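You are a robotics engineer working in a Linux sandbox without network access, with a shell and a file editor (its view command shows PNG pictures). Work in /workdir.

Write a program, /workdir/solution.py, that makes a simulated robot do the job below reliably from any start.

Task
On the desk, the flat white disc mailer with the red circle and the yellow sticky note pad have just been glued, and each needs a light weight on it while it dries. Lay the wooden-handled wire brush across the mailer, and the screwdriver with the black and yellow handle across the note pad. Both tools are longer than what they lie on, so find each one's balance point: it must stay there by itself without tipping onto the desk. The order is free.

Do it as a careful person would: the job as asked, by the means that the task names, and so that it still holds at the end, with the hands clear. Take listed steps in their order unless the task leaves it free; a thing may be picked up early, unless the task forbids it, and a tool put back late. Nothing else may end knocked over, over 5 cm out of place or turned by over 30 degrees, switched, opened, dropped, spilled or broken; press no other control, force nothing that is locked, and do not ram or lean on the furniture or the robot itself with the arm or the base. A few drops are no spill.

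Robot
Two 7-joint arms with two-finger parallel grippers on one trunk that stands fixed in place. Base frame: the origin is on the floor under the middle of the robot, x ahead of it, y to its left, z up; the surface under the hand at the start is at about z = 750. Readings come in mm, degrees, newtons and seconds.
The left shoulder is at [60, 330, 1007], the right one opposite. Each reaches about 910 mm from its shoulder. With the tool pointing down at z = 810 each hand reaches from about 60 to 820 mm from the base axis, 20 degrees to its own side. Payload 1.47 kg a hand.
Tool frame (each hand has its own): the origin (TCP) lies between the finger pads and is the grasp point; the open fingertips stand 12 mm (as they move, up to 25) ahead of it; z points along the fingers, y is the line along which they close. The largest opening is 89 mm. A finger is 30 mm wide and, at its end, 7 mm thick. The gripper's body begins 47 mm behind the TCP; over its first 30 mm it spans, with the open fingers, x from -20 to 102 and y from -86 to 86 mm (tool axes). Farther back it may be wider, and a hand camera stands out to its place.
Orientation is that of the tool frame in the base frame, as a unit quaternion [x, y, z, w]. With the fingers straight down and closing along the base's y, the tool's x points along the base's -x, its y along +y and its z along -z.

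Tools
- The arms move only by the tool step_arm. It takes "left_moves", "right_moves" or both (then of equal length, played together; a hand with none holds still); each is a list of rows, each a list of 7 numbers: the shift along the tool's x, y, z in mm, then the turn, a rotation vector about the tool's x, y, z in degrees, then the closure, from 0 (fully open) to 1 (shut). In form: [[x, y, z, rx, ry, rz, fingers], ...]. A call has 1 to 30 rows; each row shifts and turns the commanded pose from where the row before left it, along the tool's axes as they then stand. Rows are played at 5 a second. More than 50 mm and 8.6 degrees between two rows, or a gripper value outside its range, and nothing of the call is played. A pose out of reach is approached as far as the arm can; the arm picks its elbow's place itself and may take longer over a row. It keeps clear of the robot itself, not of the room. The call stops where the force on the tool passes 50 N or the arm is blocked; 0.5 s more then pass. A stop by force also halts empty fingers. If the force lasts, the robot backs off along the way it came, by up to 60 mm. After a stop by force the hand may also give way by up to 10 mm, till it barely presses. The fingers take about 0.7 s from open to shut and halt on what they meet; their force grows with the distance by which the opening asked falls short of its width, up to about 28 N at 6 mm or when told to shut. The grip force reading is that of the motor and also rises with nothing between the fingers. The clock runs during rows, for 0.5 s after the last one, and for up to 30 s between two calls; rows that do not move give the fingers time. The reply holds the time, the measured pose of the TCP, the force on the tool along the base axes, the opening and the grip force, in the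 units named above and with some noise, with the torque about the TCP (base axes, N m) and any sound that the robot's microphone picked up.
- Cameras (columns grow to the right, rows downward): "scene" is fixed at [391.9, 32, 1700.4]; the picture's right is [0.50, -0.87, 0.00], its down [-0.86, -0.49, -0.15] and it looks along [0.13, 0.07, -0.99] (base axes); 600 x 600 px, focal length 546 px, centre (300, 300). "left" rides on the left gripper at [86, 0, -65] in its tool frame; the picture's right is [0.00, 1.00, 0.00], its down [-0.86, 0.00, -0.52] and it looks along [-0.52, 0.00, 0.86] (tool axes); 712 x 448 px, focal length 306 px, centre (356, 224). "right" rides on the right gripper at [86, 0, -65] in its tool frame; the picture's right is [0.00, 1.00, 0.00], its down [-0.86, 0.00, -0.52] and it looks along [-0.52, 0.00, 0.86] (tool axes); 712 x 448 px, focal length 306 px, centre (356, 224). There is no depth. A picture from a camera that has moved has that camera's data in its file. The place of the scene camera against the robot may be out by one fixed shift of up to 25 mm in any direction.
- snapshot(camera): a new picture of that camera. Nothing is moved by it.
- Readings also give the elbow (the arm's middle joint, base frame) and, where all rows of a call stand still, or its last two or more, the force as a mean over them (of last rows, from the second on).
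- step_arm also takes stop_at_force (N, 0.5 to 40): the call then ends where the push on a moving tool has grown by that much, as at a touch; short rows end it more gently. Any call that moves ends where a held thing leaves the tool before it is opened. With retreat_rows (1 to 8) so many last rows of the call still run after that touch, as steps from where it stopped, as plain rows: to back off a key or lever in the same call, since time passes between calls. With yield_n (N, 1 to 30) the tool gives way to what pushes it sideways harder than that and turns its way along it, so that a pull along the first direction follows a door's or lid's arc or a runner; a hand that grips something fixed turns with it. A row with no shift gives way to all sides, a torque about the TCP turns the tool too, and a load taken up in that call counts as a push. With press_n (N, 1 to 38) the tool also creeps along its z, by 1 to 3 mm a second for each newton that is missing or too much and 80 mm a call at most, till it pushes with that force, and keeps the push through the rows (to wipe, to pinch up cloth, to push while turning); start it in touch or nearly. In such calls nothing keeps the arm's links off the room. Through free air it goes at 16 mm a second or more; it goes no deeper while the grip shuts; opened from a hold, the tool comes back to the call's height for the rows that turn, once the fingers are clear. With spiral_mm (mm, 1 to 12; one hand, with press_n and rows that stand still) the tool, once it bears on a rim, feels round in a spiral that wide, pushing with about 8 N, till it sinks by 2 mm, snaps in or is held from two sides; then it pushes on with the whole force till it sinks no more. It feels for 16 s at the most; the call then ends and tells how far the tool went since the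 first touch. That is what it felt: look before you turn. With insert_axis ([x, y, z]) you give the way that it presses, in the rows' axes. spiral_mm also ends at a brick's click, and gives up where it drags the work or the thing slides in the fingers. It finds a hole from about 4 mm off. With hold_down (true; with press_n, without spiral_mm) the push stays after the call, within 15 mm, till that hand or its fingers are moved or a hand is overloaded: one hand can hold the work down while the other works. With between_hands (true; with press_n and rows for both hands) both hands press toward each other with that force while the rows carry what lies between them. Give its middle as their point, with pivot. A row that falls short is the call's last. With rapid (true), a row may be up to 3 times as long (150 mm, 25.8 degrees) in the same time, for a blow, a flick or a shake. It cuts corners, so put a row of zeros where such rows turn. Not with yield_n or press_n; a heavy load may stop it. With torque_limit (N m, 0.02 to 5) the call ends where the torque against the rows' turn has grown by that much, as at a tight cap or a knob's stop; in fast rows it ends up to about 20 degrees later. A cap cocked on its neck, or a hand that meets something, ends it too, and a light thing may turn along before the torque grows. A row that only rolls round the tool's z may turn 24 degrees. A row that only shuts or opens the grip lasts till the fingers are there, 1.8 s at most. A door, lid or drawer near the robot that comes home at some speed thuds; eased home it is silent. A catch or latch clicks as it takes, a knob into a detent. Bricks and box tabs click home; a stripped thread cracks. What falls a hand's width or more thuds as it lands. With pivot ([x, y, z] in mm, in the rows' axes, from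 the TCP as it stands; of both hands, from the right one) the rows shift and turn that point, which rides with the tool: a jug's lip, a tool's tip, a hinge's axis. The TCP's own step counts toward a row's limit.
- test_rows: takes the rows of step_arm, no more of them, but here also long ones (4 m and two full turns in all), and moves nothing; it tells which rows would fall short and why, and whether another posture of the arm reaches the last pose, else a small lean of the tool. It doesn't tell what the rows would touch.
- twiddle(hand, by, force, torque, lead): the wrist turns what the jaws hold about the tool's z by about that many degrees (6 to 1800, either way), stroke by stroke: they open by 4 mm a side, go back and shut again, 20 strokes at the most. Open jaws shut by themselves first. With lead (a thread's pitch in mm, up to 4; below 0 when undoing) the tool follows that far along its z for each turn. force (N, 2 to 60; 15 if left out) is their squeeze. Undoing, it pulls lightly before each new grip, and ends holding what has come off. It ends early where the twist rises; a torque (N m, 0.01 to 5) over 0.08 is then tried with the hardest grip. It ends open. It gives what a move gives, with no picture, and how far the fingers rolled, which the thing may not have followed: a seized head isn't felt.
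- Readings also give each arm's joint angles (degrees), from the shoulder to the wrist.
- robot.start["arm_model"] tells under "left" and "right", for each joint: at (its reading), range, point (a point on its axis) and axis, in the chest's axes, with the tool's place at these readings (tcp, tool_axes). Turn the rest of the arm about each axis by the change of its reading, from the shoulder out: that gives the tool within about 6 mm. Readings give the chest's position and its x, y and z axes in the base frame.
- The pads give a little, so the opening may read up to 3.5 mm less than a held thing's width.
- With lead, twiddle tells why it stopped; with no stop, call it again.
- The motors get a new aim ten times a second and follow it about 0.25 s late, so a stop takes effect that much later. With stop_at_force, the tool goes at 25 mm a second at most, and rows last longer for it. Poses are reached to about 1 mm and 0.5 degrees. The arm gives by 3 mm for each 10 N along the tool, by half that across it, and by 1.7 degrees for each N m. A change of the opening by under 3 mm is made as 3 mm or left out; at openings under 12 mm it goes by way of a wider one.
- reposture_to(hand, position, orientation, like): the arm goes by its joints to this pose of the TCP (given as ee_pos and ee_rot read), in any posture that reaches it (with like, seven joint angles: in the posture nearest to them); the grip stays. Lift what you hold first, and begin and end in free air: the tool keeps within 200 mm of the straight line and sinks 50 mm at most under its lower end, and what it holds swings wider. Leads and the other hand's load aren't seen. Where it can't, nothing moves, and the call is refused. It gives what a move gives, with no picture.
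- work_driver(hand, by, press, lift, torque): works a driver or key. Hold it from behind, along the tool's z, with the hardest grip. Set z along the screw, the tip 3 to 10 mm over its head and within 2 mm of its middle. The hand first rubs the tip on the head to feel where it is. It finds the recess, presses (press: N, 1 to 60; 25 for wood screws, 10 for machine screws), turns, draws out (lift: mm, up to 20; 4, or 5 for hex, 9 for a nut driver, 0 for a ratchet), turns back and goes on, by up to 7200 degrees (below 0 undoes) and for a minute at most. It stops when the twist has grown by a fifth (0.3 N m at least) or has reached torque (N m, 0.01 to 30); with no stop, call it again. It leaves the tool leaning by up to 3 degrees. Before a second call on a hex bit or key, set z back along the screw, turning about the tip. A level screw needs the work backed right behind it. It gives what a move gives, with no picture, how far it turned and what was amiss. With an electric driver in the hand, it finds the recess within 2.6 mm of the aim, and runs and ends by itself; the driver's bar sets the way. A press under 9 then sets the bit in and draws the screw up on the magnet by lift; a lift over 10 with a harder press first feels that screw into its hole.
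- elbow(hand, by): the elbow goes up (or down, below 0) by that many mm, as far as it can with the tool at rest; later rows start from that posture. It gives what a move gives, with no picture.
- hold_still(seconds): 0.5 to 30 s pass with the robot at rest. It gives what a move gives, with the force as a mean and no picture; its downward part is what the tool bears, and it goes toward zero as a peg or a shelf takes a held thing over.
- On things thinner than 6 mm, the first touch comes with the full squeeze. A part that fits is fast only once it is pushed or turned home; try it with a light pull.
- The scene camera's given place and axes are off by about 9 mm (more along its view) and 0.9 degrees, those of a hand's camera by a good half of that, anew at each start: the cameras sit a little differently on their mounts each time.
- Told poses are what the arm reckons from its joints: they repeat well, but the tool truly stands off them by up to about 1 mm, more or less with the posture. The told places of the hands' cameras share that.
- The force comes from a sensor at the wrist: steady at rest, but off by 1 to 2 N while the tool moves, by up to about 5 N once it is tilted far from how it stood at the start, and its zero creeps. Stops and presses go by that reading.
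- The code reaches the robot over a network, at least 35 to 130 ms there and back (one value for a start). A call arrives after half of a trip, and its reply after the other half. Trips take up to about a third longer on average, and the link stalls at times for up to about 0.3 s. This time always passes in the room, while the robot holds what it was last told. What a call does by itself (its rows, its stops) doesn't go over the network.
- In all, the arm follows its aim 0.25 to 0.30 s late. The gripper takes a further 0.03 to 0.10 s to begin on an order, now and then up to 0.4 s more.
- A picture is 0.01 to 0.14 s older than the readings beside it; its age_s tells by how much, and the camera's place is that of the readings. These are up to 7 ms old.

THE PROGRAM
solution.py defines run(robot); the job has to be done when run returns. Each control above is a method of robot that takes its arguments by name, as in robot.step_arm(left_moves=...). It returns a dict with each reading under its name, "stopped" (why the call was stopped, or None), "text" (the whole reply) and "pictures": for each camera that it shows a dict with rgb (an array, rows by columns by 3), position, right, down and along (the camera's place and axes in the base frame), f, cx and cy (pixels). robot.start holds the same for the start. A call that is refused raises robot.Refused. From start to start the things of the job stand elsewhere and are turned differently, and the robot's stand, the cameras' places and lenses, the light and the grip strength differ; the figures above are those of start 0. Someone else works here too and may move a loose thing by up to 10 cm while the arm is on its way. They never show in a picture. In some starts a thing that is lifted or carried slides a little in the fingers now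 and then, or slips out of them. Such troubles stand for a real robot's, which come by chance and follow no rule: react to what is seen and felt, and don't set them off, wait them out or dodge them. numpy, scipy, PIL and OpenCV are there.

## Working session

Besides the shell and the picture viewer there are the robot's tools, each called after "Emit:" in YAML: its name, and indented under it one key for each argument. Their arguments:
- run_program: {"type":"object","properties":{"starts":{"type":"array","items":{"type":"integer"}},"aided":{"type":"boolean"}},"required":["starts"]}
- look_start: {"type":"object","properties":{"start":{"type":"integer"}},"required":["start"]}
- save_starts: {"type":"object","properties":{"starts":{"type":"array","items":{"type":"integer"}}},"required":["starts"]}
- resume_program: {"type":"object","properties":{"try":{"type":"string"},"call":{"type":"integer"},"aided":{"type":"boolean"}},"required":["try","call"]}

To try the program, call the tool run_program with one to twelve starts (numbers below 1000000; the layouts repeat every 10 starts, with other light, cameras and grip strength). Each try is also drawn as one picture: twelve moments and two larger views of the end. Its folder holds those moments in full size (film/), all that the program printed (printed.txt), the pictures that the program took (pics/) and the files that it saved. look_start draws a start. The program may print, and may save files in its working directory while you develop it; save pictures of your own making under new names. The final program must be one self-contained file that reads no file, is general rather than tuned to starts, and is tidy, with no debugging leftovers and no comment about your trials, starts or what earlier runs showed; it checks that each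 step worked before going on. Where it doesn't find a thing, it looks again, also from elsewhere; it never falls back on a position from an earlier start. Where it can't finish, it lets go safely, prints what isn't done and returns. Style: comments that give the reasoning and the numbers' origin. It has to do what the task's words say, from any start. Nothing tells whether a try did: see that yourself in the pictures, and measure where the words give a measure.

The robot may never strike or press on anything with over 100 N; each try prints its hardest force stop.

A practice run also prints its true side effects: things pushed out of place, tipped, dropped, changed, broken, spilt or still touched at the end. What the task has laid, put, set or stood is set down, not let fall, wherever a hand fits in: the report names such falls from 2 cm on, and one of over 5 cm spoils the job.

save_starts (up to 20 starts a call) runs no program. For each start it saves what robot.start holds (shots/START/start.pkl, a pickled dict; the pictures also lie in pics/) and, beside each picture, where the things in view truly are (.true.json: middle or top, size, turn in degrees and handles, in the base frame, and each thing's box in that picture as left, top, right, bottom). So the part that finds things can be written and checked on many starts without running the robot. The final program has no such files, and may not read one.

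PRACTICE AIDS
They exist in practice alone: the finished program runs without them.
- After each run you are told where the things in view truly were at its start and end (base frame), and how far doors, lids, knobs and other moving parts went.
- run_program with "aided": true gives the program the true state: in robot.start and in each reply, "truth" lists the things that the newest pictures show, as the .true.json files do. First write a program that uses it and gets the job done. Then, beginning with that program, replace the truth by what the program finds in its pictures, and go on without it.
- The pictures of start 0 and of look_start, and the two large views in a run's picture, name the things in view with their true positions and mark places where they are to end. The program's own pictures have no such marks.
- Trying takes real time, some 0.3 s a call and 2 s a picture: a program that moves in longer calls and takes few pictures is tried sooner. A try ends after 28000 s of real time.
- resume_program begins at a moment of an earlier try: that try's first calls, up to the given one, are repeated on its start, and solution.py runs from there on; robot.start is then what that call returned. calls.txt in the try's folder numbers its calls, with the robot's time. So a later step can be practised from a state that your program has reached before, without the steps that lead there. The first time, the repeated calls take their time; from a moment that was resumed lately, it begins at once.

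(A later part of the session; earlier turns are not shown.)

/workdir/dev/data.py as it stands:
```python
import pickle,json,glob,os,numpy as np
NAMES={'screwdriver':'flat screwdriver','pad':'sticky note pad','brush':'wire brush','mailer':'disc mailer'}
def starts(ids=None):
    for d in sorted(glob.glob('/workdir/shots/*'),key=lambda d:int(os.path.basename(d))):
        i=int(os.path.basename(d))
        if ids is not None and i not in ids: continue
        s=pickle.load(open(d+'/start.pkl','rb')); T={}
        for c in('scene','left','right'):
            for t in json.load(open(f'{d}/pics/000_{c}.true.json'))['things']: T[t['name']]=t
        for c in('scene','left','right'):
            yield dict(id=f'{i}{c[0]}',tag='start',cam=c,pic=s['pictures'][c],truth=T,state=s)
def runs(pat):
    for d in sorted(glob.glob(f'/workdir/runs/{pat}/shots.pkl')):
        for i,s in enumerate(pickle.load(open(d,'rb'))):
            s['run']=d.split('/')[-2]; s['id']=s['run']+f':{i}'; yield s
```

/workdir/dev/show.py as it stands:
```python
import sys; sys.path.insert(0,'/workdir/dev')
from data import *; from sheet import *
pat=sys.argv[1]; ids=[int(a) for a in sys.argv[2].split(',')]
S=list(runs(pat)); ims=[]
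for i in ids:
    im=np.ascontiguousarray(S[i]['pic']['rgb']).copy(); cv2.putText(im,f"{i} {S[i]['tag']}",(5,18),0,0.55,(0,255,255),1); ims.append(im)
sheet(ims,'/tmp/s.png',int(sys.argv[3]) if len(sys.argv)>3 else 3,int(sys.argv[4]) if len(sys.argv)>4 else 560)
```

```bash
cd /workdir; grep -n "" runs/009_start13/log.txt | sed -n 20,80p | cut -c1-200 | grep -v "park\|prepare"; python3 dev/show.py 009_start13 24,25,26,30,31,32 3 600
```

```text
20:# find disc mailer [514.3  62.7 750. ] -172.9 s=0.74 ERR [ 5.8 -9.4] 1.1 tilt 0 (1.7s)
21:# find note pad [ 346.3 -155.7  750. ] 57.2 s=0.73 ERR [-5.8  0.1] 91.2 tilt 0 (0.5s)
22:# choose ('left', -42, 33, 180, 0) -> [ 346. -134.  756.] 52 slant 5 (0.3s)
23:    27.7 l inspect/look_down/move/reposture [469.9, 99.1, 1030.3] F [-0.6, -0.2, 0.3] w 88.8 [25, -2, 4, 108, 0, 73, 0] 
24:    30.6 l inspect/look_down/move [347.0, -155.6, 970.3] F [-0.4, 0.0, 0.1] w 88.8 [40, 5, 20, 117, -3, 38, 2] 
25:  snap 5 left inspect/look_down/look
26:# find note pad [ 351.9 -158.9  750. ] 55.9 s=0.69 ERR [0.7 0.6] 89.9 tilt 0 (0.7s)
27:    33.4 l find_curl/move [369.9, -189.3, 835.1] F [-0.1, 0.1, 0.4] w 88.8 [48, 34, 13, 92, -9, 54, 6] 
28:  snap 6 left find_curl/look
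29:# find note pad [ 350.8 -158.7  750. ] 55.6 s=0.55 ERR [-0.3  0.2] 89.6 tilt 0 (0.5s)
30:    37.8 l find_curl/move [385.0, -151.9, 835.0] F [-0.5, -0.1, 0.3] w 88.8 [55, 29, 1, 100, 0, 51, 67] 
31:  snap 7 left find_curl/look
32:# find note pad [ 349.4 -157.2  750. ] 55.6 s=0.38 ERR [-2.3  0.6] 89.6 tilt 0 (0.6s)
33:# find_curl note pad [ 349.6 -157.7  750. ] -34.1 s=0.56 ERR [-1.9  0.3] -0.1 tilt 0 (2.2s)
34:    41.1 l inspect/look_down/rise [384.9, -152.2, 970.1] F [-0.2, 0.1, 0.2] w 88.8 [55, 22, 1, 88, 0, 70, 67] 
35:    45.2 l inspect/look_down/move [379.3, 57.8, 970.9] F [-0.1, 0.3, 0.4] w 88.8 [52, -19, -17, 139, 13, 47, -60] 
36:  snap 8 left inspect/look_down/look
37:# find screwdriver [387.5 104.4 750. ] 90.8 s=0.49 ERR [-1.6 -0.5] -0.2 tilt 0 (1.0s)
38:# lies_well False [-108.6  228.5    0. ] (0.0s)
39:# choose ('left', -42, 33, 180, 0) -> [ 341. -138.  756.] 151 slant 5 (0.8s)
40:# TRUTH flat screwdriver [387.0, 106.0, 765.0] 91.0 -> [330.0, 38.0, 765.0] 95.0 tilt 0 
41:    49.5 l pick_up/move [388.3, 63.6, 829.0] F [-0.2, -0.1, 0.7] w 48.8 [52, 4, -13, 137, 1, 39, -51] 
42:  snap 9 left pick_up/look
43:# find screwdriver None (0.9s)
47:  snap 10 scene survey/scene
48:# find screwdriver [321.   44.1 750. ] 96.0 s=0.51 ERR [6.8 8.4] 1.0 tilt 0 (1.1s)
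49:# find wire brush [624.2 215.1 750. ] 11.6 s=0.65 ERR [-2.2 13.7] 0.6 tilt 0 (1.4s)
50:# find disc mailer [514.3  62.7 750. ] -172.9 s=0.73 ERR [ 5.8 -9.4] 1.1 tilt 0 (2.2s)
51:# find note pad [ 346.3 -155.7  750. ] 57.2 s=0.73 ERR [-5.8  0.1] 91.2 tilt 0 (0.7s)
52:# choose ('left', 35, 30, 0, 0) -> [479.  63. 762.] 0 (0.2s)
53:    66.9 l inspect/look_down/move/reposture [469.9, 99.7, 1029.7] F [0.0, -0.1, 0.5] w 88.8 [27, -2, 3, 109, 0, 73, 0] 
54:    68.7 l inspect/look_down/move [513.6, 62.7, 970.5] F [-0.3, -0.1, 0.0] w 88.8 [27, -2, 3, 126, 0, 36, 0] 
55:  snap 11 left inspect/look_down/look
56:# find disc mailer [520.9  55.6 750. ] -173.4 s=0.65 ERR [-0.  -1.6] 0.6 tilt 0 (1.9s)
57:    73.2 l inspect/look_down/move [624.8, 215.6, 969.2] F [-0.1, -0.3, 0.3] w 88.8 [19, 8, -5, 113, -11, 41, 32] 
58:  snap 12 left inspect/look_down/look
59:# find wire brush [629.7 204.3 750. ] 11.4 s=0.63 ERR [1.1 2.1] 0.4 tilt 0 (1.4s)
60:# lies_well False [-160.1 -138.     0. ] (0.0s)
61:# choose ('left', 35, 30, 0, 0) -> [486.  56. 762.] 0 (0.2s)
62:    77.0 l pick_up/move [663.3, 211.6, 842.2] F [-0.2, -0.1, 0.2] w 46.4 [15, 35, -5, 89, 3, 56, 21] 
63:  snap 13 left pick_up/look
64:# find wire brush [628.5 203.4 750. ] 11.3 s=0.56 ERR [-0.2  1.5] 0.3 tilt 0 (1.2s)
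65:    81.8 l pick_up/lower [661.9, 210.1, 791.4] F [-0.2, 0.2, 0.2] w 46.4 [15, 40, -4, 91, 3, 50, 21] 
66:    83.1 l pick_up/grip [662.0, 210.1, 791.6] F [0.0, 0.0, 0.2] w 29.6 [15, 40, -4, 91, 3, 50, 21] 
67:# choose ('left', 35, 30, 0, 0) -> [486.  56. 762.] 0 (0.2s)
68:# TRUTH wire brush [629.0, 203.0, 770.0] 12.0 -> [643.0, 163.0, 769.0] 29.0 tilt 85  inhand [-28.3  42.8  48.5]
69:    85.2 l bring/carry/move [662.4, 210.4, 817.5] F [0.1, 0.0, -0.1] w 0.0 [15, 37, -4, 90, 3, 53, 21] stopped in row 6 (left hand): the held thing left the tool; the commanded pose is now the meas
70:# TRUTH wire brush [643.0, 163.0, 769.0] 29.0 -> [642.0, 163.0, 769.0] 29.0 tilt 84  inhand [-29.3  42.6  48.5]
71:    86.2 l get_free/holds [662.4, 210.4, 817.5] F [0.1, -0.1, -0.1] w 0.0 [15, 37, -4, 90, 3, 53, 21] 
75:  snap 14 scene survey/scene
76:# find screwdriver [321.1  44.  750. ] 95.9 s=0.50 ERR [6.7 8.4] 0.9 tilt 0 (1.0s)
77:# find wire brush* [642.  167.1 750. ] 29.8 s=0.33 ERR [2.  3.6] 0.8 tilt 84 (4.8s)
78:# find disc mailer [514.3  62.7 750. ] -172.9 s=0.73 ERR [ 5.8 -9.4] 1.1 tilt 0 (1.5s)
79:# find note pad [ 346.3 -155.7  750. ] 57.2 s=0.73 ERR [-5.8  0.1] 91.2 tilt 0 (0.5s)
80:# choose ('left', -42, 33, 180, 0) -> [ 338. -136.  756.] 152 slant 5 (0.5s)
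```

View /tmp/s.png

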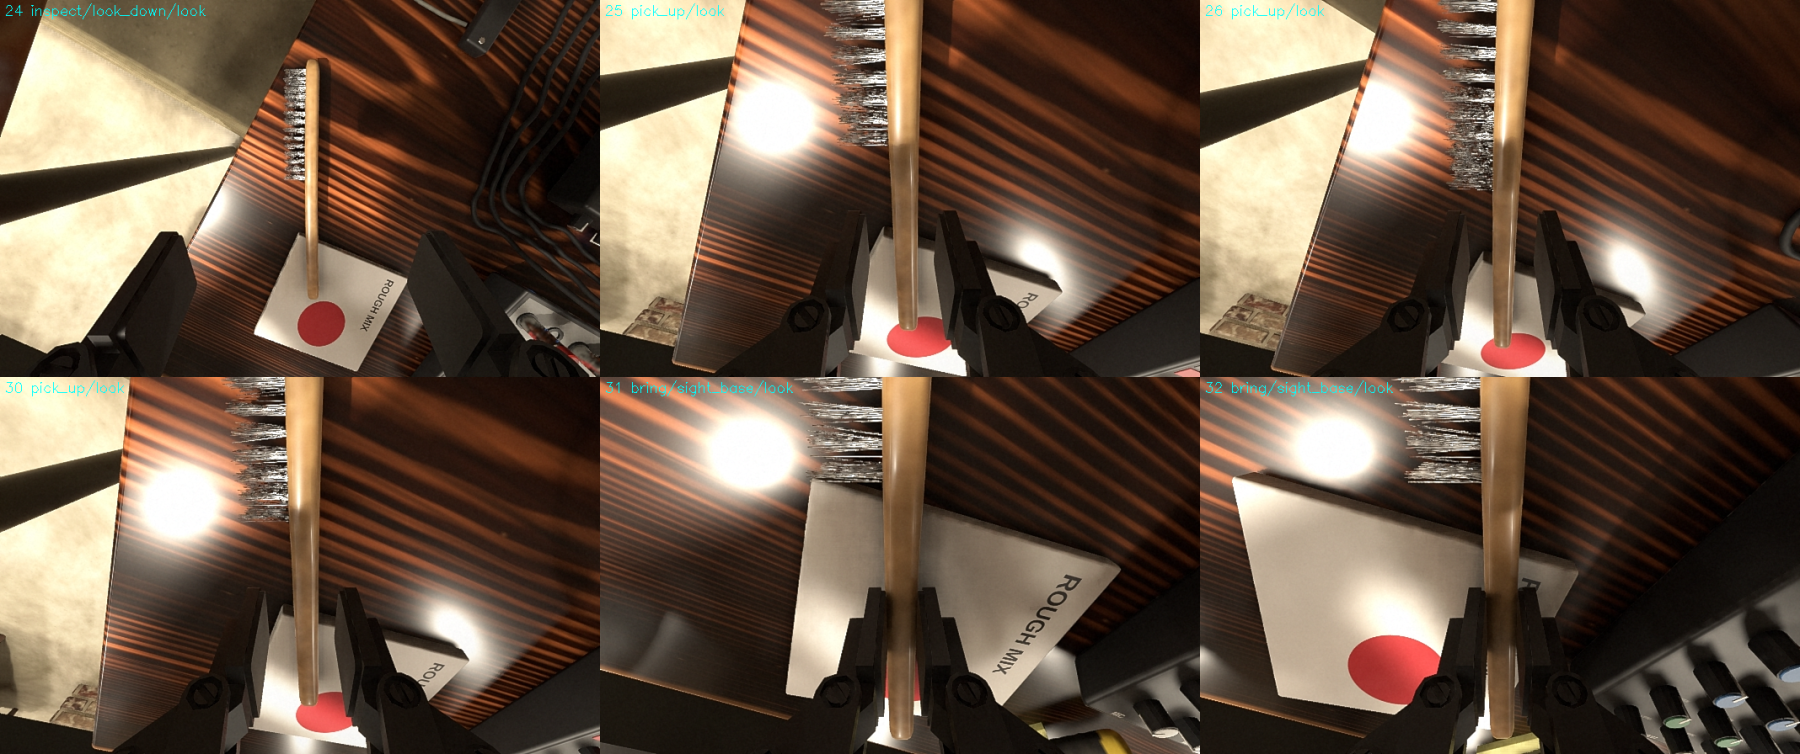

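```bash
cd /workdir; grep -n "" runs/009_start15/log.txt | sed -n 28,150p | cut -c1-190 | grep -v "park\|prepare\|inspect/look_down/\(move\|rise\)" | sed 's/\[[-0-9, ]*\] *$//' 
```

```text
28:  snap 6 right find_curl/look
29:# find note pad [428.6 -96.  750. ] 8.6 s=0.38 ERR [-0.1 -0.6] -89.4 tilt 0 (0.7s)
30:# find_curl note pad [429.  -95.4 750. ] 98.3 s=0.51 ERR [ 0.5 -1. ] 0.3 tilt 0 (1.5s)
33:  snap 7 right inspect/look_down/look
34:# find screwdriver [338.   66.3 750. ] -70.1 s=0.42 ERR [-0.6 -0.8] -0.1 tilt 0 (1.2s)
35:# lies_well False [184.8  69.    0. ] (0.0s)
36:# choose ('left', -42, 33, 0, 0) -> [ 417. -115.  756.] -87 slant -5 (0.4s)
39:    50.3 l pick_up/move/reposture [469.9, 100.0, 1029.7] F [0.2, 0.1, -0.3] w 88.7 
40:    52.7 l pick_up/move [323.8, 106.0, 970.9] F [0.2, 0.3, 0.0] w 88.7 
41:# TRUTH flat screwdriver [339.0, 66.0, 765.0] -70.0 -> [414.0, 98.0, 765.0] -72.0 tilt 0 
42:    54.9 l pick_up/move [323.5, 104.7, 829.1] F [0.2, 0.1, 0.1] w 48.8 
43:  snap 8 left pick_up/look
44:# find screwdriver [410.6  97.1 750. ] -74.8 s=0.36 ERR [-0.1 -3.5] -2.8 tilt 0 (0.8s)
45:# choose ('left', -42, 33, 0, 0) -> [ 417. -115.  756.] -87 slant -5 (0.6s)
46:    58.3 l pick_up/move [400.0, 137.5, 829.7] F [0.2, 0.1, -0.3] w 48.8 
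47:  snap 9 left pick_up/look
48:# find screwdriver [414.2  97.8 750. ] -72.5 s=0.33 ERR [0.3 0.1] -0.5 tilt 0 (0.8s)
49:    62.6 l pick_up/lower [400.9, 138.5, 778.5] F [0.2, 0.2, -0.1] w 48.8 
50:    63.8 l pick_up/grip [400.9, 137.9, 778.7] F [0.0, 0.3, 0.3] w 33.2 
51:# choose ('left', -42, 33, 0, 0) -> [ 417. -115.  756.] -87 slant -5 (0.4s)
52:# TRUTH flat screwdriver [414.0, 98.0, 765.0] -72.0 -> [414.0, 100.0, 771.0] -72.0 tilt 11  inhand [39.  -0.3 39.8]
53:    66.3 l bring/carry/move [401.9, 137.1, 810.7] F [0.5, 0.0, -0.8] w 24.5 
54:# TRUTH flat screwdriver [414.0, 100.0, 771.0] -72.0 -> [418.0, -112.0, 770.0] -86.0 tilt 11  inhand [39.5 -0.6 38.3]
55:# TRUTH sticky note pad [428.0, -96.0, 753.0] 98.0 -> [390.0, -241.0, 753.0] 57.0 tilt 0  inhand [166.5  35.4  55.1]
56:    70.1 l bring/carry/move [414.9, -72.7, 808.4] F [0.4, 0.2, -0.8] w 24.0 
57:  snap 10 left bring/sight_base/look
58:# find note pad None (0.5s)
59:# TRUTH flat screwdriver [418.0, -112.0, 770.0] -86.0 -> [360.0, -116.0, 771.0] -86.0 tilt 12  inhand [39.1 -0.4 38.9]
60:# TRUTH sticky note pad [390.0, -241.0, 753.0] 57.0 -> [367.0, -263.0, 753.0] 68.0 tilt 0  inhand [186.3   0.5  56.7]
61:    72.7 l bring/sight_base/carry/move [357.4, -77.0, 810.0] F [0.3, 0.2, -0.7] w 23.6 
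62:  snap 11 left bring/sight_base/look
63:# find note pad None (0.7s)
64:# TRUTH flat screwdriver [360.0, -116.0, 771.0] -86.0 -> [367.0, -109.0, 765.0] -86.0 tilt 0  inhand [33.  -7.4 77. ]
65:    75.0 l bring/sight_base/carry/move [357.6, -76.5, 842.0] F [0.1, 0.3, -0.1] w 0.0 [47, 16, 7, 119, -3, 45, -31] stopped in row 6 (left hand): the held thing left the tool; the command
66:    76.0 l get_free/holds [357.7, -76.6, 842.0] F [0.2, -0.1, -0.2] w 0.0 
70:  snap 12 scene survey/scene
71:# find screwdriver [ 359.6 -100.1  750. ] -85.6 s=0.55 ERR [-9.4 -6.8] 0.4 tilt 0 (1.2s)
72:# find wire brush [619.5 160.4 750. ] -5.1 s=0.67 ERR [-5.9 12.9] 0.9 tilt 0 (1.2s)
73:# find disc mailer [592.7 -30.9 750. ] 97.7 s=0.73 ERR [10.5  3. ] 0.7 tilt 0 (1.5s)
74:# find note pad [ 362.1 -260.   750. ] 68.6 s=0.73 ERR [1.  5.6] 0.6 tilt 0 (0.4s)
75:# choose ('left', 35, 30, 0, 0) -> [558. -25. 762.] -10 (0.3s)
78:  snap 13 left inspect/look_down/look
79:# find disc mailer [596.5 -39.8 750. ] 97.5 s=0.71 ERR [1.3 0.3] 0.5 tilt 0 (1.5s)
81:  snap 14 left inspect/look_down/look
82:# find wire brush [624.8 148.1 750. ] -5.5 s=0.53 ERR [0.7 1.2] 0.5 tilt 0 (1.0s)
83:# lies_well False [174.5 -86.8   0. ] (0.0s)
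84:# choose ('left', 35, 30, 0, 0) -> [562. -34. 762.] -10 (0.3s)
85:    101.2 l pick_up/move [659.1, 144.2, 841.7] F [0.0, -0.2, 0.1] w 46.1 
86:  snap 15 left pick_up/look
87:# find wire brush [625.  147.9 750. ] -5.5 s=0.54 ERR [0.9 1. ] 0.5 tilt 0 (1.3s)
88:    105.7 l pick_up/lower [660.1, 144.2, 792.1] F [0.3, -0.1, 0.0] w 46.1 
89:    107.2 l pick_up/grip [660.7, 144.0, 792.6] F [-0.4, 0.2, 2.4] w 29.9 
90:# choose ('left', 35, 30, 0, 0) -> [562. -34. 762.] -10 (0.3s)
91:# TRUTH wire brush [623.0, 148.0, 770.0] -6.0 -> [623.0, 148.0, 794.0] -5.0 tilt 0  inhand [-37.2  -0.   22.3]
92:    109.3 l bring/carry/move [659.9, 144.5, 816.4] F [0.4, 0.0, -1.3] w 29.9 
93:# TRUTH wire brush [623.0, 148.0, 794.0] -5.0 -> [612.0, 63.0, 770.0] -5.0 tilt 149  inhand [-22.8  18.8  47.1]
94:    110.8 l bring/carry/move [636.7, 79.2, 817.1] F [0.2, 0.2, 0.0] w 0.0 [26, 40, -3, 86, 3, 54, 15] stopped in row 5 (left hand): the held thing left the tool; the commanded pose is now
95:    111.8 l get_free/holds [636.7, 79.2, 817.1] F [0.1, -0.1, 0.0] w 0.0 
99:  snap 16 scene survey/scene
100:# find screwdriver [ 359.6 -100.1  750. ] -85.6 s=0.55 ERR [-9.4 -6.8] 0.4 tilt 0 (1.0s)
101:# find wire brush [602.9  69.8 750. ] -3.4 s=0.39 ERR [-9.7  6. ] 1.6 tilt 149 (1.1s)
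102:# find disc mailer [592.7 -31.6 750. ] 97.5 s=0.73 ERR [9.9 3.1] 0.5 tilt 0 (1.5s)
103:# find note pad [ 362.1 -260.   750. ] 68.6 s=0.72 ERR [1.  5.6] 0.6 tilt 0 (0.5s)
104:# choose ('left', -42, 33, 0, 0) -> [ 347. -273.  756.] -96 slant 15 (0.6s)
107:  snap 17 left inspect/look_down/look
108:# find note pad [ 367.4 -262.   750. ] 69.1 s=0.75 ERR [ 1.1 -0. ] 1.1 tilt 0 (0.7s)
109:    132.8 l find_curl/move [378.8, -284.3, 834.8] F [0.3, -0.2, 0.1] w 88.7 
110:  snap 18 left find_curl/look
111:# find note pad [ 366.6 -262.   750. ] 69.1 s=0.58 ERR [0.8 0.8] 1.1 tilt 0 (0.6s)
112:# find_curl note pad [ 366.6 -262.   750. ] 69.1 s=0.58 ERR [0.8 0.8] 1.1 tilt 0 (1.1s)
115:  snap 19 left inspect/look_down/look
116:# find screwdriver [ 367.2 -108.6  750. ] -86.4 s=0.46 ERR [-0.4  0.2] -0.4 tilt 0 (0.8s)
117:# lies_well False [154.5  59.1   0. ] (0.0s)
118:# choose ('left', -42, 33, 0, 0) -> [ 349. -275.  756.] -106 slant 5 (0.7s)
119:    142.5 l pick_up/move [365.2, -66.0, 829.7] F [0.1, 0.0, 0.2] w 48.8 
120:  snap 20 left pick_up/look
121:# find screwdriver [ 367.8 -109.6  750. ] -85.7 s=0.29 ERR [0.6 0.8] 0.3 tilt 0 (0.8s)
122:    146.8 l pick_up/lower [364.9, -68.6, 778.8] F [0.2, -0.2, 0.1] w 48.8 
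123:# TRUTH flat screwdriver [367.0, -109.0, 765.0] -86.0 -> [367.0, -109.0, 765.0] -86.0 tilt 1  inhand [40.4  0.8 14.1]
124:    148.3 l pick_up/grip [364.8, -68.6, 778.9] F [0.2, -0.1, 0.1] w 32.8 
125:# choose ('left', -42, 33, 0, 0) -> [ 349. -275.  756.] -106 slant 5 (0.9s)
126:# TRUTH flat screwdriver [367.0, -109.0, 765.0] -86.0 -> [367.0, -108.0, 790.0] -86.0 tilt 1  inhand [40.4  0.8 13.7]
127:    151.0 l bring/carry/move [364.8, -67.7, 803.9] F [0.2, -0.3, -0.8] w 32.8 
128:# TRUTH flat screwdriver [367.0, -108.0, 790.0] -86.0 -> [349.0, -273.0, 790.0] -106.0 tilt 2  inhand [40.7  0.5 13.7]
129:    154.2 l bring/carry/move [360.6, -234.0, 803.7] F [0.3, -0.2, -0.8] w 32.8 
130:  snap 21 left bring/sight_base/look
131:# find note pad [ 367.8 -263.2  750. ] 68.4 s=0.57 ERR [ 0.1 -0.8] 0.4 tilt 0 (0.6s)
132:# sight_base note pad [ 367.8 -263.2  750. ] 68.4 s=0.57 ERR [ 0.1 -0.8] 0.4 tilt 0 (0.7s)
133:    156.2 l bring/carry/move [361.6, -235.2, 804.6] F [0.2, -0.2, -1.0] w 32.8 
134:    157.4 l set_down/lower [361.7, -235.5, 803.2] F [0.3, -0.2, -0.7] w 32.8 
135:# TRUTH flat screwdriver [350.0, -274.0, 789.0] -106.0 -> [350.0, -275.0, 771.0] -106.0 tilt 2  inhand [41.1  0.9 13.8]
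136:    161.9 l set_down/lower [362.1, -235.7, 784.8] F [0.2, -0.2, 0.6] w 32.8 [50, 46, 17, 82, -15, 54, -36] stopped in row 19 (left hand): the force on the tool changed by as much as was 
137:# TRUTH flat screwdriver [350.0, -275.0, 771.0] -106.0 -> [351.0, -275.0, 771.0] -106.0 tilt 0 
138:    163.1 l set_down/let_go/grip [362.1, -235.7, 784.8] F [0.2, -0.1, 0.1] w 40.8 
139:    165.6 l set_down/let_go [362.2, -235.6, 834.4] F [0.1, -0.2, 0.2] w 40.8 
140:    167.8 l verify/look_down/rise [361.9, -235.0, 970.3] F [0.2, -0.3, 0.3] w 40.8 
141:    169.5 l verify/look_down/move [365.1, -222.7, 970.0] F [0.4, -0.2, 0.1] w 88.7 
142:  snap 22 left verify/look_down/look
143:# find screwdriver [ 351.8 -274.6  756. ] -106.1 s=0.36 ERR [-0.6  0.7] -0.1 tilt 0 (0.8s)
144:# find note pad [ 367.7 -263.7  750. ] 68.8 s=0.77 ERR [-0.4 -0.9] 0.8 tilt 0 (0.5s)
145:# lies_well True [-3.9 11.7  6. ] (0.0s)
148:  snap 23 scene survey/scene
149:# find screwdriver [ 346.9 -270.7  750. ] -105.3 s=0.42 ERR [-3.  -5.1] 0.7 tilt 0 (1.1s)
150:# find wire brush [603.1  69.8 750. ] -3.4 s=0.39 ERR [-9.5  6. ] 1.6 tilt 149 (1.0s)
```

```bash
cd /workdir
cp dev/main.py dev/main_v2.py; cat dev/t_plan.py dev/data.py dev/sheet.py; grep -h "carry/move\|set_down\|TRUTH\|pick_up/grip" runs/008_start4/log.txt | cut -c1-150 | head -30; for d in runs/00[679]*; do echo -n "$d "; grep "bring/carry/move" $d/log.txt | sed 's/.*move \[\([^]]*\)\] F.* w \([0-9.]*\).*/\1 \2/' | awk '{printf "%d/%d ",$3,$4}' | cut -c1-150; echo; done
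```

```text
import sys,time; sys.path.insert(0,'/workdir/dev')
from views import *
def plan(K,out=True):
    res=[]
    for a,b in(('screwdriver','pad'),('brush','mailer')):
        t0=time.process_time(); O=[v for k,v in K.items() if k not in(a,b)]; g,r=choose(K[a],K[b],O,all_grasps(K[a])); ob=obstacles_of(O+[K[b]])
        room=min(o.gap(r.at(footprint(r.shape))) for o in obstacles_of(O)); st,h=route(K[a],r,g.x,ob); cr=[crowding(g.pose(t),g.width+SLACK,ob) for t in(K[a],r)]
        if out: print(a[:3],g.hand[0],g[1:],'turn %.0f legs %d h %.0f room %.0f crowd %.0f %.0f'%(wrap(r.yaw-K[a].yaw),len(st),h-DESK,room,*cr),'slant %.0f'%slant_on_pad(r,K[b]) if b=='pad' else '',K[b].local(r.balance_point())[:2].round(),'%.1fs'%(time.process_time()-t0),end=' | ')
        res.append((lies_well(r,K[b]),h-DESK,room,*cr)); K[a]=r
    if out: print()
    return res
def layouts():
    for s in starts(range(10)):
        if s['cam']=='scene': yield dict({k:Thing(SH[k],np.array([*true(s,k).position[:2],DESK]),true(s,k).yaw) for k in SH},mixer=mixer_of(s))
if __name__=='__main__':
    for K in layouts(): plan(K)
import pickle,json,glob,os,numpy as np
NAMES={'screwdriver':'flat screwdriver','pad':'sticky note pad','brush':'wire brush','mailer':'disc mailer'}
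def starts(ids=None):
    for d in sorted(glob.glob('/workdir/shots/*'),key=lambda d:int(os.path.basename(d))):
        i=int(os.path.basename(d))
        if ids is not None and i not in ids: continue
        s=pickle.load(open(d+'/start.pkl','rb')); T={}
        for c in('scene','left','right'):
            for t in json.load(open(f'{d}/pics/000_{c}.true.json'))['things']: T[t['name']]=t
        for c in('scene','left','right'):
            yield dict(id=f'{i}{c[0]}',tag='start',cam=c,pic=s['pictures'][c],truth=T,state=s)
def runs(pat):
    for d in sorted(glob.glob(f'/workdir/runs/{pat}/shots.pkl')):
        for i,s in enumerate(pickle.load(open(d,'rb'))):
            s['run']=d.split('/')[-2]; s['id']=s['run']+f':{i}'; yield s
import pickle,sys,numpy as np,cv2
from PIL import Image
def sheet(ims,path,cols=3,w=520):
    ims=[cv2.resize(i,(w,int(w*i.shape[0]/i.shape[1])),interpolation=cv2.INTER_AREA if i.shape[1]>w else cv2.INTER_CUBIC) for i in ims]
    H=max(i.shape[0] for i in ims); ims=[np.pad(i,((0,H-i.shape[0]),(0,0),(0,0))) for i in ims]
    while len(ims)%cols: ims.append(0*ims[0])
    Image.fromarray(np.vstack([np.hstack(ims[i:i+cols]) for i in range(0,len(ims),cols)])).save(path)
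def proj(p,X):
    d=np.asarray(X,float)-p['position']; z=d@p['along']
    return np.stack([p['cx']+p['f']*(d@p['right'])/z,p['cy']+p['f']*(d@p['down'])/z],-1)
def crop(p,X,mm,out=400):
    c=proj(p,X); r=mm*p['f']/((np.array(X)-p['position'])@p['along']); k=out/(2*r)
    M=np.array([[k,0,out/2-k*c[0]],[0,k,out/2-k*c[1]]])
    return cv2.warpAffine(p['rgb'],M,(out,out),flags=cv2.INTER_CUBIC),M
# TRUTH wire brush [775.0, 186.0, 770.0] 7.0 -> [775.0, 186.0, 794.0] 6.0 tilt 0  inhand [-37.1   0.    1.5]
# TRUTH wire brush [775.0, 186.0, 794.0] 6.0 -> [755.0, 197.0, 770.0] 7.0 tilt 1  inhand [-33.7   0.1  27.7]
# TRUTH wire brush [755.0, 197.0, 770.0] 7.0 -> [725.0, 207.0, 770.0] 6.0 tilt 1  inhand [-34.    0.   27.9]
# TRUTH wire brush [725.0, 207.0, 770.0] 6.0 -> [755.0, 198.0, 770.0] 6.0 tilt 1  inhand [-33.9  -0.3  27.8]
# TRUTH wire brush [755.0, 198.0, 770.0] 6.0 -> [785.0, 188.0, 770.0] 7.0 tilt 1  inhand [-33.7  -0.9  27.8]
# TRUTH wire brush [785.0, 188.0, 770.0] 7.0 -> [792.0, 186.0, 770.0] 7.0 tilt 0  inhand [-33.5   0.1  26.7]
runs/006_start0 809/33 809/33 809/33 810/33 810/33 810/33 816/29 817/29 

runs/006_start1 809/33 809/33 816/29 817/29 

runs/007_start2 810/33 810/33 816/22 817/0 817/21 816/21 

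runs/007_start3 809/33 809/33 816/29 817/29 816/29 817/29 

runs/007_start4 810/33 811/31 816/30 817/0 817/10 816/30 816/0 816/0 816/30 816/30 

runs/007_start5 810/33 809/33 817/30 817/30 

runs/007_start6 848/33 845/33 845/33 817/29 815/29 

runs/007_start7 809/33 809/33 816/30 816/30 

runs/007_start8 810/33 808/33 816/29 817/29 

runs/007_start9 847/33 846/33 846/33 816/30 816/30 

runs/009_start11 816/29 817/29 817/29 804/33 802/33 803/33 

runs/009_start12 803/33 803/31 802/31 846/31 816/21 817/0 803/13 804/13 803/13 

runs/009_start13 817/0 803/33 803/33 846/32 804/13 804/13 805/13 801/13 804/14 803/14 804/14 

runs/009_start14 809/33 808/33 847/33 816/30 818/30 817/30 

runs/009_start15 810/24 808/24 816/29 817/0 803/32 803/32 804/32 

runs/009_start16 804/32 804/32 804/32 803/32 804/32 815/29 817/29 817/29 

runs/009_start19 803/32 804/32 804/32 803/32 803/32 816/29 817/29 816/29 

runs/009_start20 803/33 804/32 804/32 816/30 822/0 816/30 817/30 816/30 
```

```bash
cd /workdir; python3 dev/t_plan.py; grep -h "pick_up/grip\|carry/move\|TRUTH" runs/007_start4/log.txt runs/007_start2/log.txt runs/009_start12/log.txt runs/009_start20/log.txt | sed 's/\[[-0-9, ]*\] *$//; s/\[[-0-9, ]*\] stopped.*hand)://' | cut -c1-150 | grep -v "flat screwdriver.*tilt [012] " | sed 's/# TRUTH \(.*\) \[.*-> /T \1 /; s/bring\/carry\/move/c/; s/\.0//g'
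```

```text
scr l (-42, 33, 180, 0) turn 49 legs 1 h 25 room 43 crowd 0 0 slant 5 [-6. 13.] 0.3s | bru l (35, 30, 0, 8) turn 0 legs 1 h 25 room 75 crowd 0 0  [0. 0.] 0.4s | 
scr r (-42, 33, 0, 0) turn -13 legs 3 h 25 room 74 crowd 0 0 slant 5 [ 6. 13.] 1.1s | bru r (35, 30, 180, 8) turn 4 legs 1 h 25 room 60 crowd 0 0  [0. 0.] 0.3s | 
scr l (-42, 33, 180, 0) turn -76 legs 2 h 25 room 35 crowd 0 0 slant 5 [-6. 13.] 0.7s | bru l (-25, 21, 0, 16) turn -1 legs 1 h 25 room 89 crowd 0 0  [0. 0.] 0.3s | 
scr l (-42, 33, 180, 0) turn 60 legs 1 h 25 room 21 crowd 0 0 slant 5 [-6. 13.] 0.6s | bru l (35, 30, 0, 0) turn -1 legs 1 h 25 room 110 crowd 0 0  [0. 0.] 0.2s | 
scr r (-42, 33, 180, 0) turn 30 legs 1 h 25 room 62 crowd 0 0 slant 5 [-6. 13.] 0.3s | bru l (35, 30, 0, 16) turn 3 legs 1 h 25 room 116 crowd 0 0  [0. 0.] 0.2s | 
scr l (-42, 33, 0, 0) turn -7 legs 1 h 25 room 15 crowd 0 0 slant 5 [-6. 13.] 0.4s | bru l (35, 30, 0, 0) turn -14 legs 1 h 25 room 27 crowd 0 0  [0. 0.] 0.3s | 
scr r (-42, 33, 0, 0) turn -156 legs 2 h 25 room 22 crowd 0 0 slant 15 [ 6. 13.] 1.1s | bru l (35, 30, 180, 0) turn -1 legs 1 h 25 room 127 crowd 0 0  [0. 0.] 0.2s | 
scr l (-42, 33, 180, 0) turn 38 legs 1 h 31 room 45 crowd 0 0 slant 15 [ 6. 13.] 0.5s | bru l (35, 30, 0, 8) turn -1 legs 1 h 25 room 98 crowd 0 0  [0. 0.] 0.3s | 
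scr r (-42, 33, 180, 0) turn -60 legs 1 h 25 room 54 crowd 0 0 slant 15 [-6. 13.] 0.4s | bru l (35, 30, 0, 0) turn 0 legs 1 h 25 room 129 crowd 0 0  [0. 0.] 0.2s | 
scr r (-42, 33, 0, 0) turn -158 legs 2 h 25 room 17 crowd 0 0 slant 42 [ 4. 12.] 1.1s | bru l (35, 30, 180, 0) turn -1 legs 1 h 25 room 131 crowd 0 0  [0. 0.] 0.3s | 
    42.8 r pick_up/grip [456.9, 78.3, 778.6] F [-0.2, 0.2, 0.4] w 33.2 
    45 r c [456.8, 78.5, 810] F [0.1, 0.1, -0.9] w 33.2 
T flat screwdriver [474, -289, 797] -80 tilt 11  inhand [-41.3  -0.2  14.4]
    50.2 r c [466.8, -248.3, 811.3] F [0.2, 0.1, -0.9] w 31.5 
T flat screwdriver [478, -288, 789] -80 tilt 11  inhand [-41.7  -0.4  13.9]
T flat screwdriver [478, -288, 771] -79 tilt 11  inhand [-41.8  -0.9  14.6]
    101.1 l pick_up/grip [807.1, 187.9, 792.4] F [0.5, -0.2, 1] w 30 
T wire brush [775, 184, 794] 7 tilt 0  inhand [-37.   -1.   12.8]
    103.1 l c [806.9, 186.8, 816.5] F [0, -0.3, -0.3] w 30 
T wire brush [760, 161, 770] 8 tilt 0  inhand [  0.1 -10.3  49.5]
    104.6 l c [747.6, 148.9, 817.5] F [0.5, 0, 1.1] w 0  the held thing left the tool; the commanded pose is now the measured one
T wire brush [761, 158, 770] 8 tilt 0  inhand [-36.2   0.3  13.5]
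    140.8 l pick_up/grip [791.8, 162.9, 792.8] F [0, -0.2, 1] w 30 
T wire brush [764, 156, 770] 0 tilt 0  inhand [-39.7   3.   37.9]
    142.6 l c [791.1, 163.2, 817.2] F [0.2, -0.3, 0.8] w 10.5  the held thing left the tool; the commanded pose is now the measured one
T wire brush [766, 151, 770] 0 tilt 0  inhand [-37.7   8.2  34.4]
    181.1 l pick_up/grip [797.6, 149.7, 792.5] F [0.6, -0.3, 1.4] w 30 
T wire brush [765, 149, 794] 0 tilt 0  inhand [-36.8  -0.8  13.1]
    183.1 l c [796.8, 148.4, 816.7] F [0.2, -0.5, -0.1] w 30 
T wire brush [752, 128, 770] 7 tilt 0  inhand [-1.1 -8.1 48.3]
    184.6 l c [739.8, 119.8, 816.7] F [0.2, -0.6, 0.9] w 0  the held thing left the tool; the commanded pose is now the measured one
    219.5 l pick_up/grip [783.4, 129.3, 791.7] F [0.2, -0.7, 0.9] w 30 
T wire brush [759, 134, 770] -2 tilt 0  inhand [-35.2  -6.3  38.3]
    221.5 l c [782.9, 130.5, 816.5] F [0.2, -0.2, 0.9] w 0  the held thing left the tool; the commanded pose is now the measured one
    256.5 l pick_up/grip [789.8, 131.6, 792.2] F [0.4, -1.1, 1.7] w 30 
T wire brush [760, 133, 794] -2 tilt 0  inhand [-36.   -0.5  13.1]
    258.5 l c [791.1, 131.5, 816.3] F [0.5, -0.4, -0.1] w 30 
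T wire brush [553, 40, 794] -1 tilt 0  inhand [-36.6  -0.4  13. ]
    262.5 l c [584.6, 39.3, 816.6] F [0.2, -0.3, 0] w 30 
T wire brush [554, 41, 782] 0 tilt 0  inhand [-36.5  -0.4  12.7]
    78.1 r pick_up/grip [531, 136.5, 778.5] F [-0.1, -0.3, -0.2] w 33.1 
    80.3 r c [531.3, 136.2, 810.3] F [0.1, -0.4, -1] w 33.1 
    85.1 r c [482, -161.3, 810.1] F [0.2, -0.1, -1.1] w 33.1 
    136.2 l pick_up/grip [774.7, 138.8, 792.2] F [0.2, 0.2, 0.1] w 22.1 
T wire brush [802, 135, 794] -9 tilt 0  inhand [21.8 -0.4 29.6]
    138.2 l c [773.2, 138.7, 816.6] F [0.2, 0.2, -1.2] w 22.1 
T wire brush [762, 92, 770] -1 tilt 0  inhand [ 31.7 -35.4  58.1]
    139.8 l c [710.3, 64.5, 817] F [-0.3, -0.7, 0.1] w 0  the held thing left the tool; the commanded pose is now the measured one
    177 l pick_up/grip [734.5, 93.4, 792.6] F [0.3, 0, 0.1] w 21.2 
T wire brush [762, 93, 794] -2 tilt 0  inhand [24.3 -0.8 26.7]
    178.9 l c [734.2, 92.7, 817] F [0, -0.1, -1.4] w 21.2 
T wire brush [656, -40, 794] -1 tilt 0  inhand [25.  -0.9 25.8]
    182.2 l c [627.6, -40.9, 816.1] F [-0.1, 0, -1.5] w 21.2 
T wire brush [657, -38, 782] 0 tilt 0  inhand [24.7 -0.8 26.4]
    50.9 l pick_up/grip [523.6, 136.3, 778.4] F [0.3, -0.1, 0.6] w 33.2 
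    53.4 l c [523.7, 136.6, 803.9] F [0.3, 0, -1.1] w 33.2 
T flat screwdriver [509, 175, 790] 111 tilt 8  inhand [-41.4  -0.2  13.6]
    58 l c [523.7, 136.3, 803.6] F [0.3, 0.1, -0.9] w 31.9 
T flat screwdriver [476, -168, 789] 111 tilt 8  inhand [-40.8   0.2  13.9]
    63.4 l c [490.8, -206, 802.9] F [0, 0.3, -0.9] w 31.9 
T flat screwdriver [476, -169, 834] 111 tilt 8  inhand [-41.5  -0.   14. ]
    66.7 l bring/sight_base/carry/move [491, -207.8, 847.8] F [-0.1, -0.2, -1] w 31.9 
T flat screwdriver [528, -149, 832] 111 tilt 8  inhand [-41.5   0.5  14.5]
    68.5 l bring/sight_base/carry/move [543.3, -187.6, 846.5] F [0, 0.2, -0.6] w 31.9 
T flat screwdriver [476, -169, 832] 112 tilt 8  inhand [-41.3  -0.   14.7]
    71 l c [491.1, -207.4, 846.9] F [0.1, -0.1, -0.8] w 31.9 
T flat screwdriver [476, -169, 789] 111 tilt 8  inhand [-41.3   0.1  14.5]
T flat screwdriver [476, -170, 772] 111 tilt 8  inhand [-41.3   0.2  13.3]
    120.1 l pick_up/grip [773.7, 138.4, 792.4] F [0.3, 0.2, -0.2] w 21.7 
T wire brush [803, 134, 794] -9 tilt 0  inhand [22.4 -0.1 29.9]
    122.3 l c [773.5, 138.3, 816.5] F [0.2, 0.1, -1.5] w 21.7 
T wire brush [763, 85, 764] -8 tilt 83  inhand [ 32.9 -29.8  64.9]
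    124.4 l c [709.3, 63.5, 817.3] F [0.2, 0, -0.4] w 0  the held thing left the tool; the commanded pose is now the measured one
T wire brush [763, 87, 765] -9 tilt 86  inhand [ 17.4 -10.3  16.8]
    166 l pick_up/grip [742.2, 79.5, 779.3] F [0.1, 0, -0.2] w 13.9 
T wire brush [764, 86, 789] -8 tilt 86  inhand [17.5 -9.4 16.9]
    168.1 l c [743.3, 79.1, 803.3] F [0.5, 0, -1.7] w 13.9 
T wire brush [656, -24, 790] -11 tilt 86  inhand [17.6 -9.6 17. ]
    171.1 l c [634.8, -30, 804.4] F [0.4, -0.1, -1.4] w 13.9 
    174.1 l c [635.8, -31.3, 803.5] F [0.4, 0, -1.3] w 13.9 
T wire brush [657, -25, 776] -11 tilt 86  inhand [ 17.  -10.   17.6]
T wire brush [658, -25, 776] -11 tilt 83  inhand [ 18.  -10.1  17.7]
    56.7 l pick_up/grip [469.7, 124.3, 779.5] F [-0.6, 0.2, 0] w 33.1 
    58.9 l c [469.3, 123.6, 803.2] F [-0.2, 0.1, -1.1] w 33.1 
T flat screwdriver [445, 7, 790] 139 tilt 3  inhand [-41.1  -0.5  14.1]
    62 l c [476.1, -19.8, 804.1] F [-0.2, -0.1, -0.8] w 32.8 
    64.4 l bring/sight_base/carry/move [512.7, 24.4, 804] F [-0.3, -0.2, -0.9] w 32.8 
T flat screwdriver [445, 9, 790] 139 tilt 3  inhand [-41.4  -1.3  14.5]
    66.7 l c [476.2, -18.4, 804.2] F [-0.2, 0.1, -1] w 32.8 
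T wire brush [665, 203, 770] -11 tilt 0 
    114.5 l pick_up/grip [701.5, 195.8, 792.9] F [-0.1, 0.1, 0.1] w 30.1 
T wire brush [665, 204, 794] -11 tilt 0  inhand [-39.8  -0.2  17.1]
    116.5 l c [701.3, 196.7, 816.4] F [-0.1, 0, -1.3] w 30.1 
T wire brush [670, 136, 771] -15 tilt 15  inhand [-51.9 -32.2  44.2]
    118.9 l c [708.6, 96.3, 822.2] F [-0.3, 0.1, -0.2] w 0  the held thing left the tool; the commanded pose is now the measured one
T wire brush [672, 143, 771] -8 tilt 14  inhand [-51.4 -38.8  44.3]
    158.9 l pick_up/grip [701.7, 139.1, 792.8] F [-0.5, 0.2, 0.2] w 30.8 
T wire brush [672, 142, 795] -9 tilt 14  inhand [-33.1   1.9  17.3]
    161 l c [702.4, 139.2, 816.6] F [0, 0, -1.5] w 30.8 
T wire brush [683, 31, 796] -10 tilt 14  inhand [-33.    1.4  17. ]
    163.6 l c [713, 27.1, 817.5] F [-0.3, 0.2, -1.4] w 30.8 
    166.9 l c [712.7, 28.6, 816.7] F [-0.1, 0.2, -1.2] w 30.8 
T wire brush [682, 32, 783] -10 tilt 14  inhand [-32.7   1.3  17.4]
T wire brush [684, 29, 782] -10 tilt 0 
```

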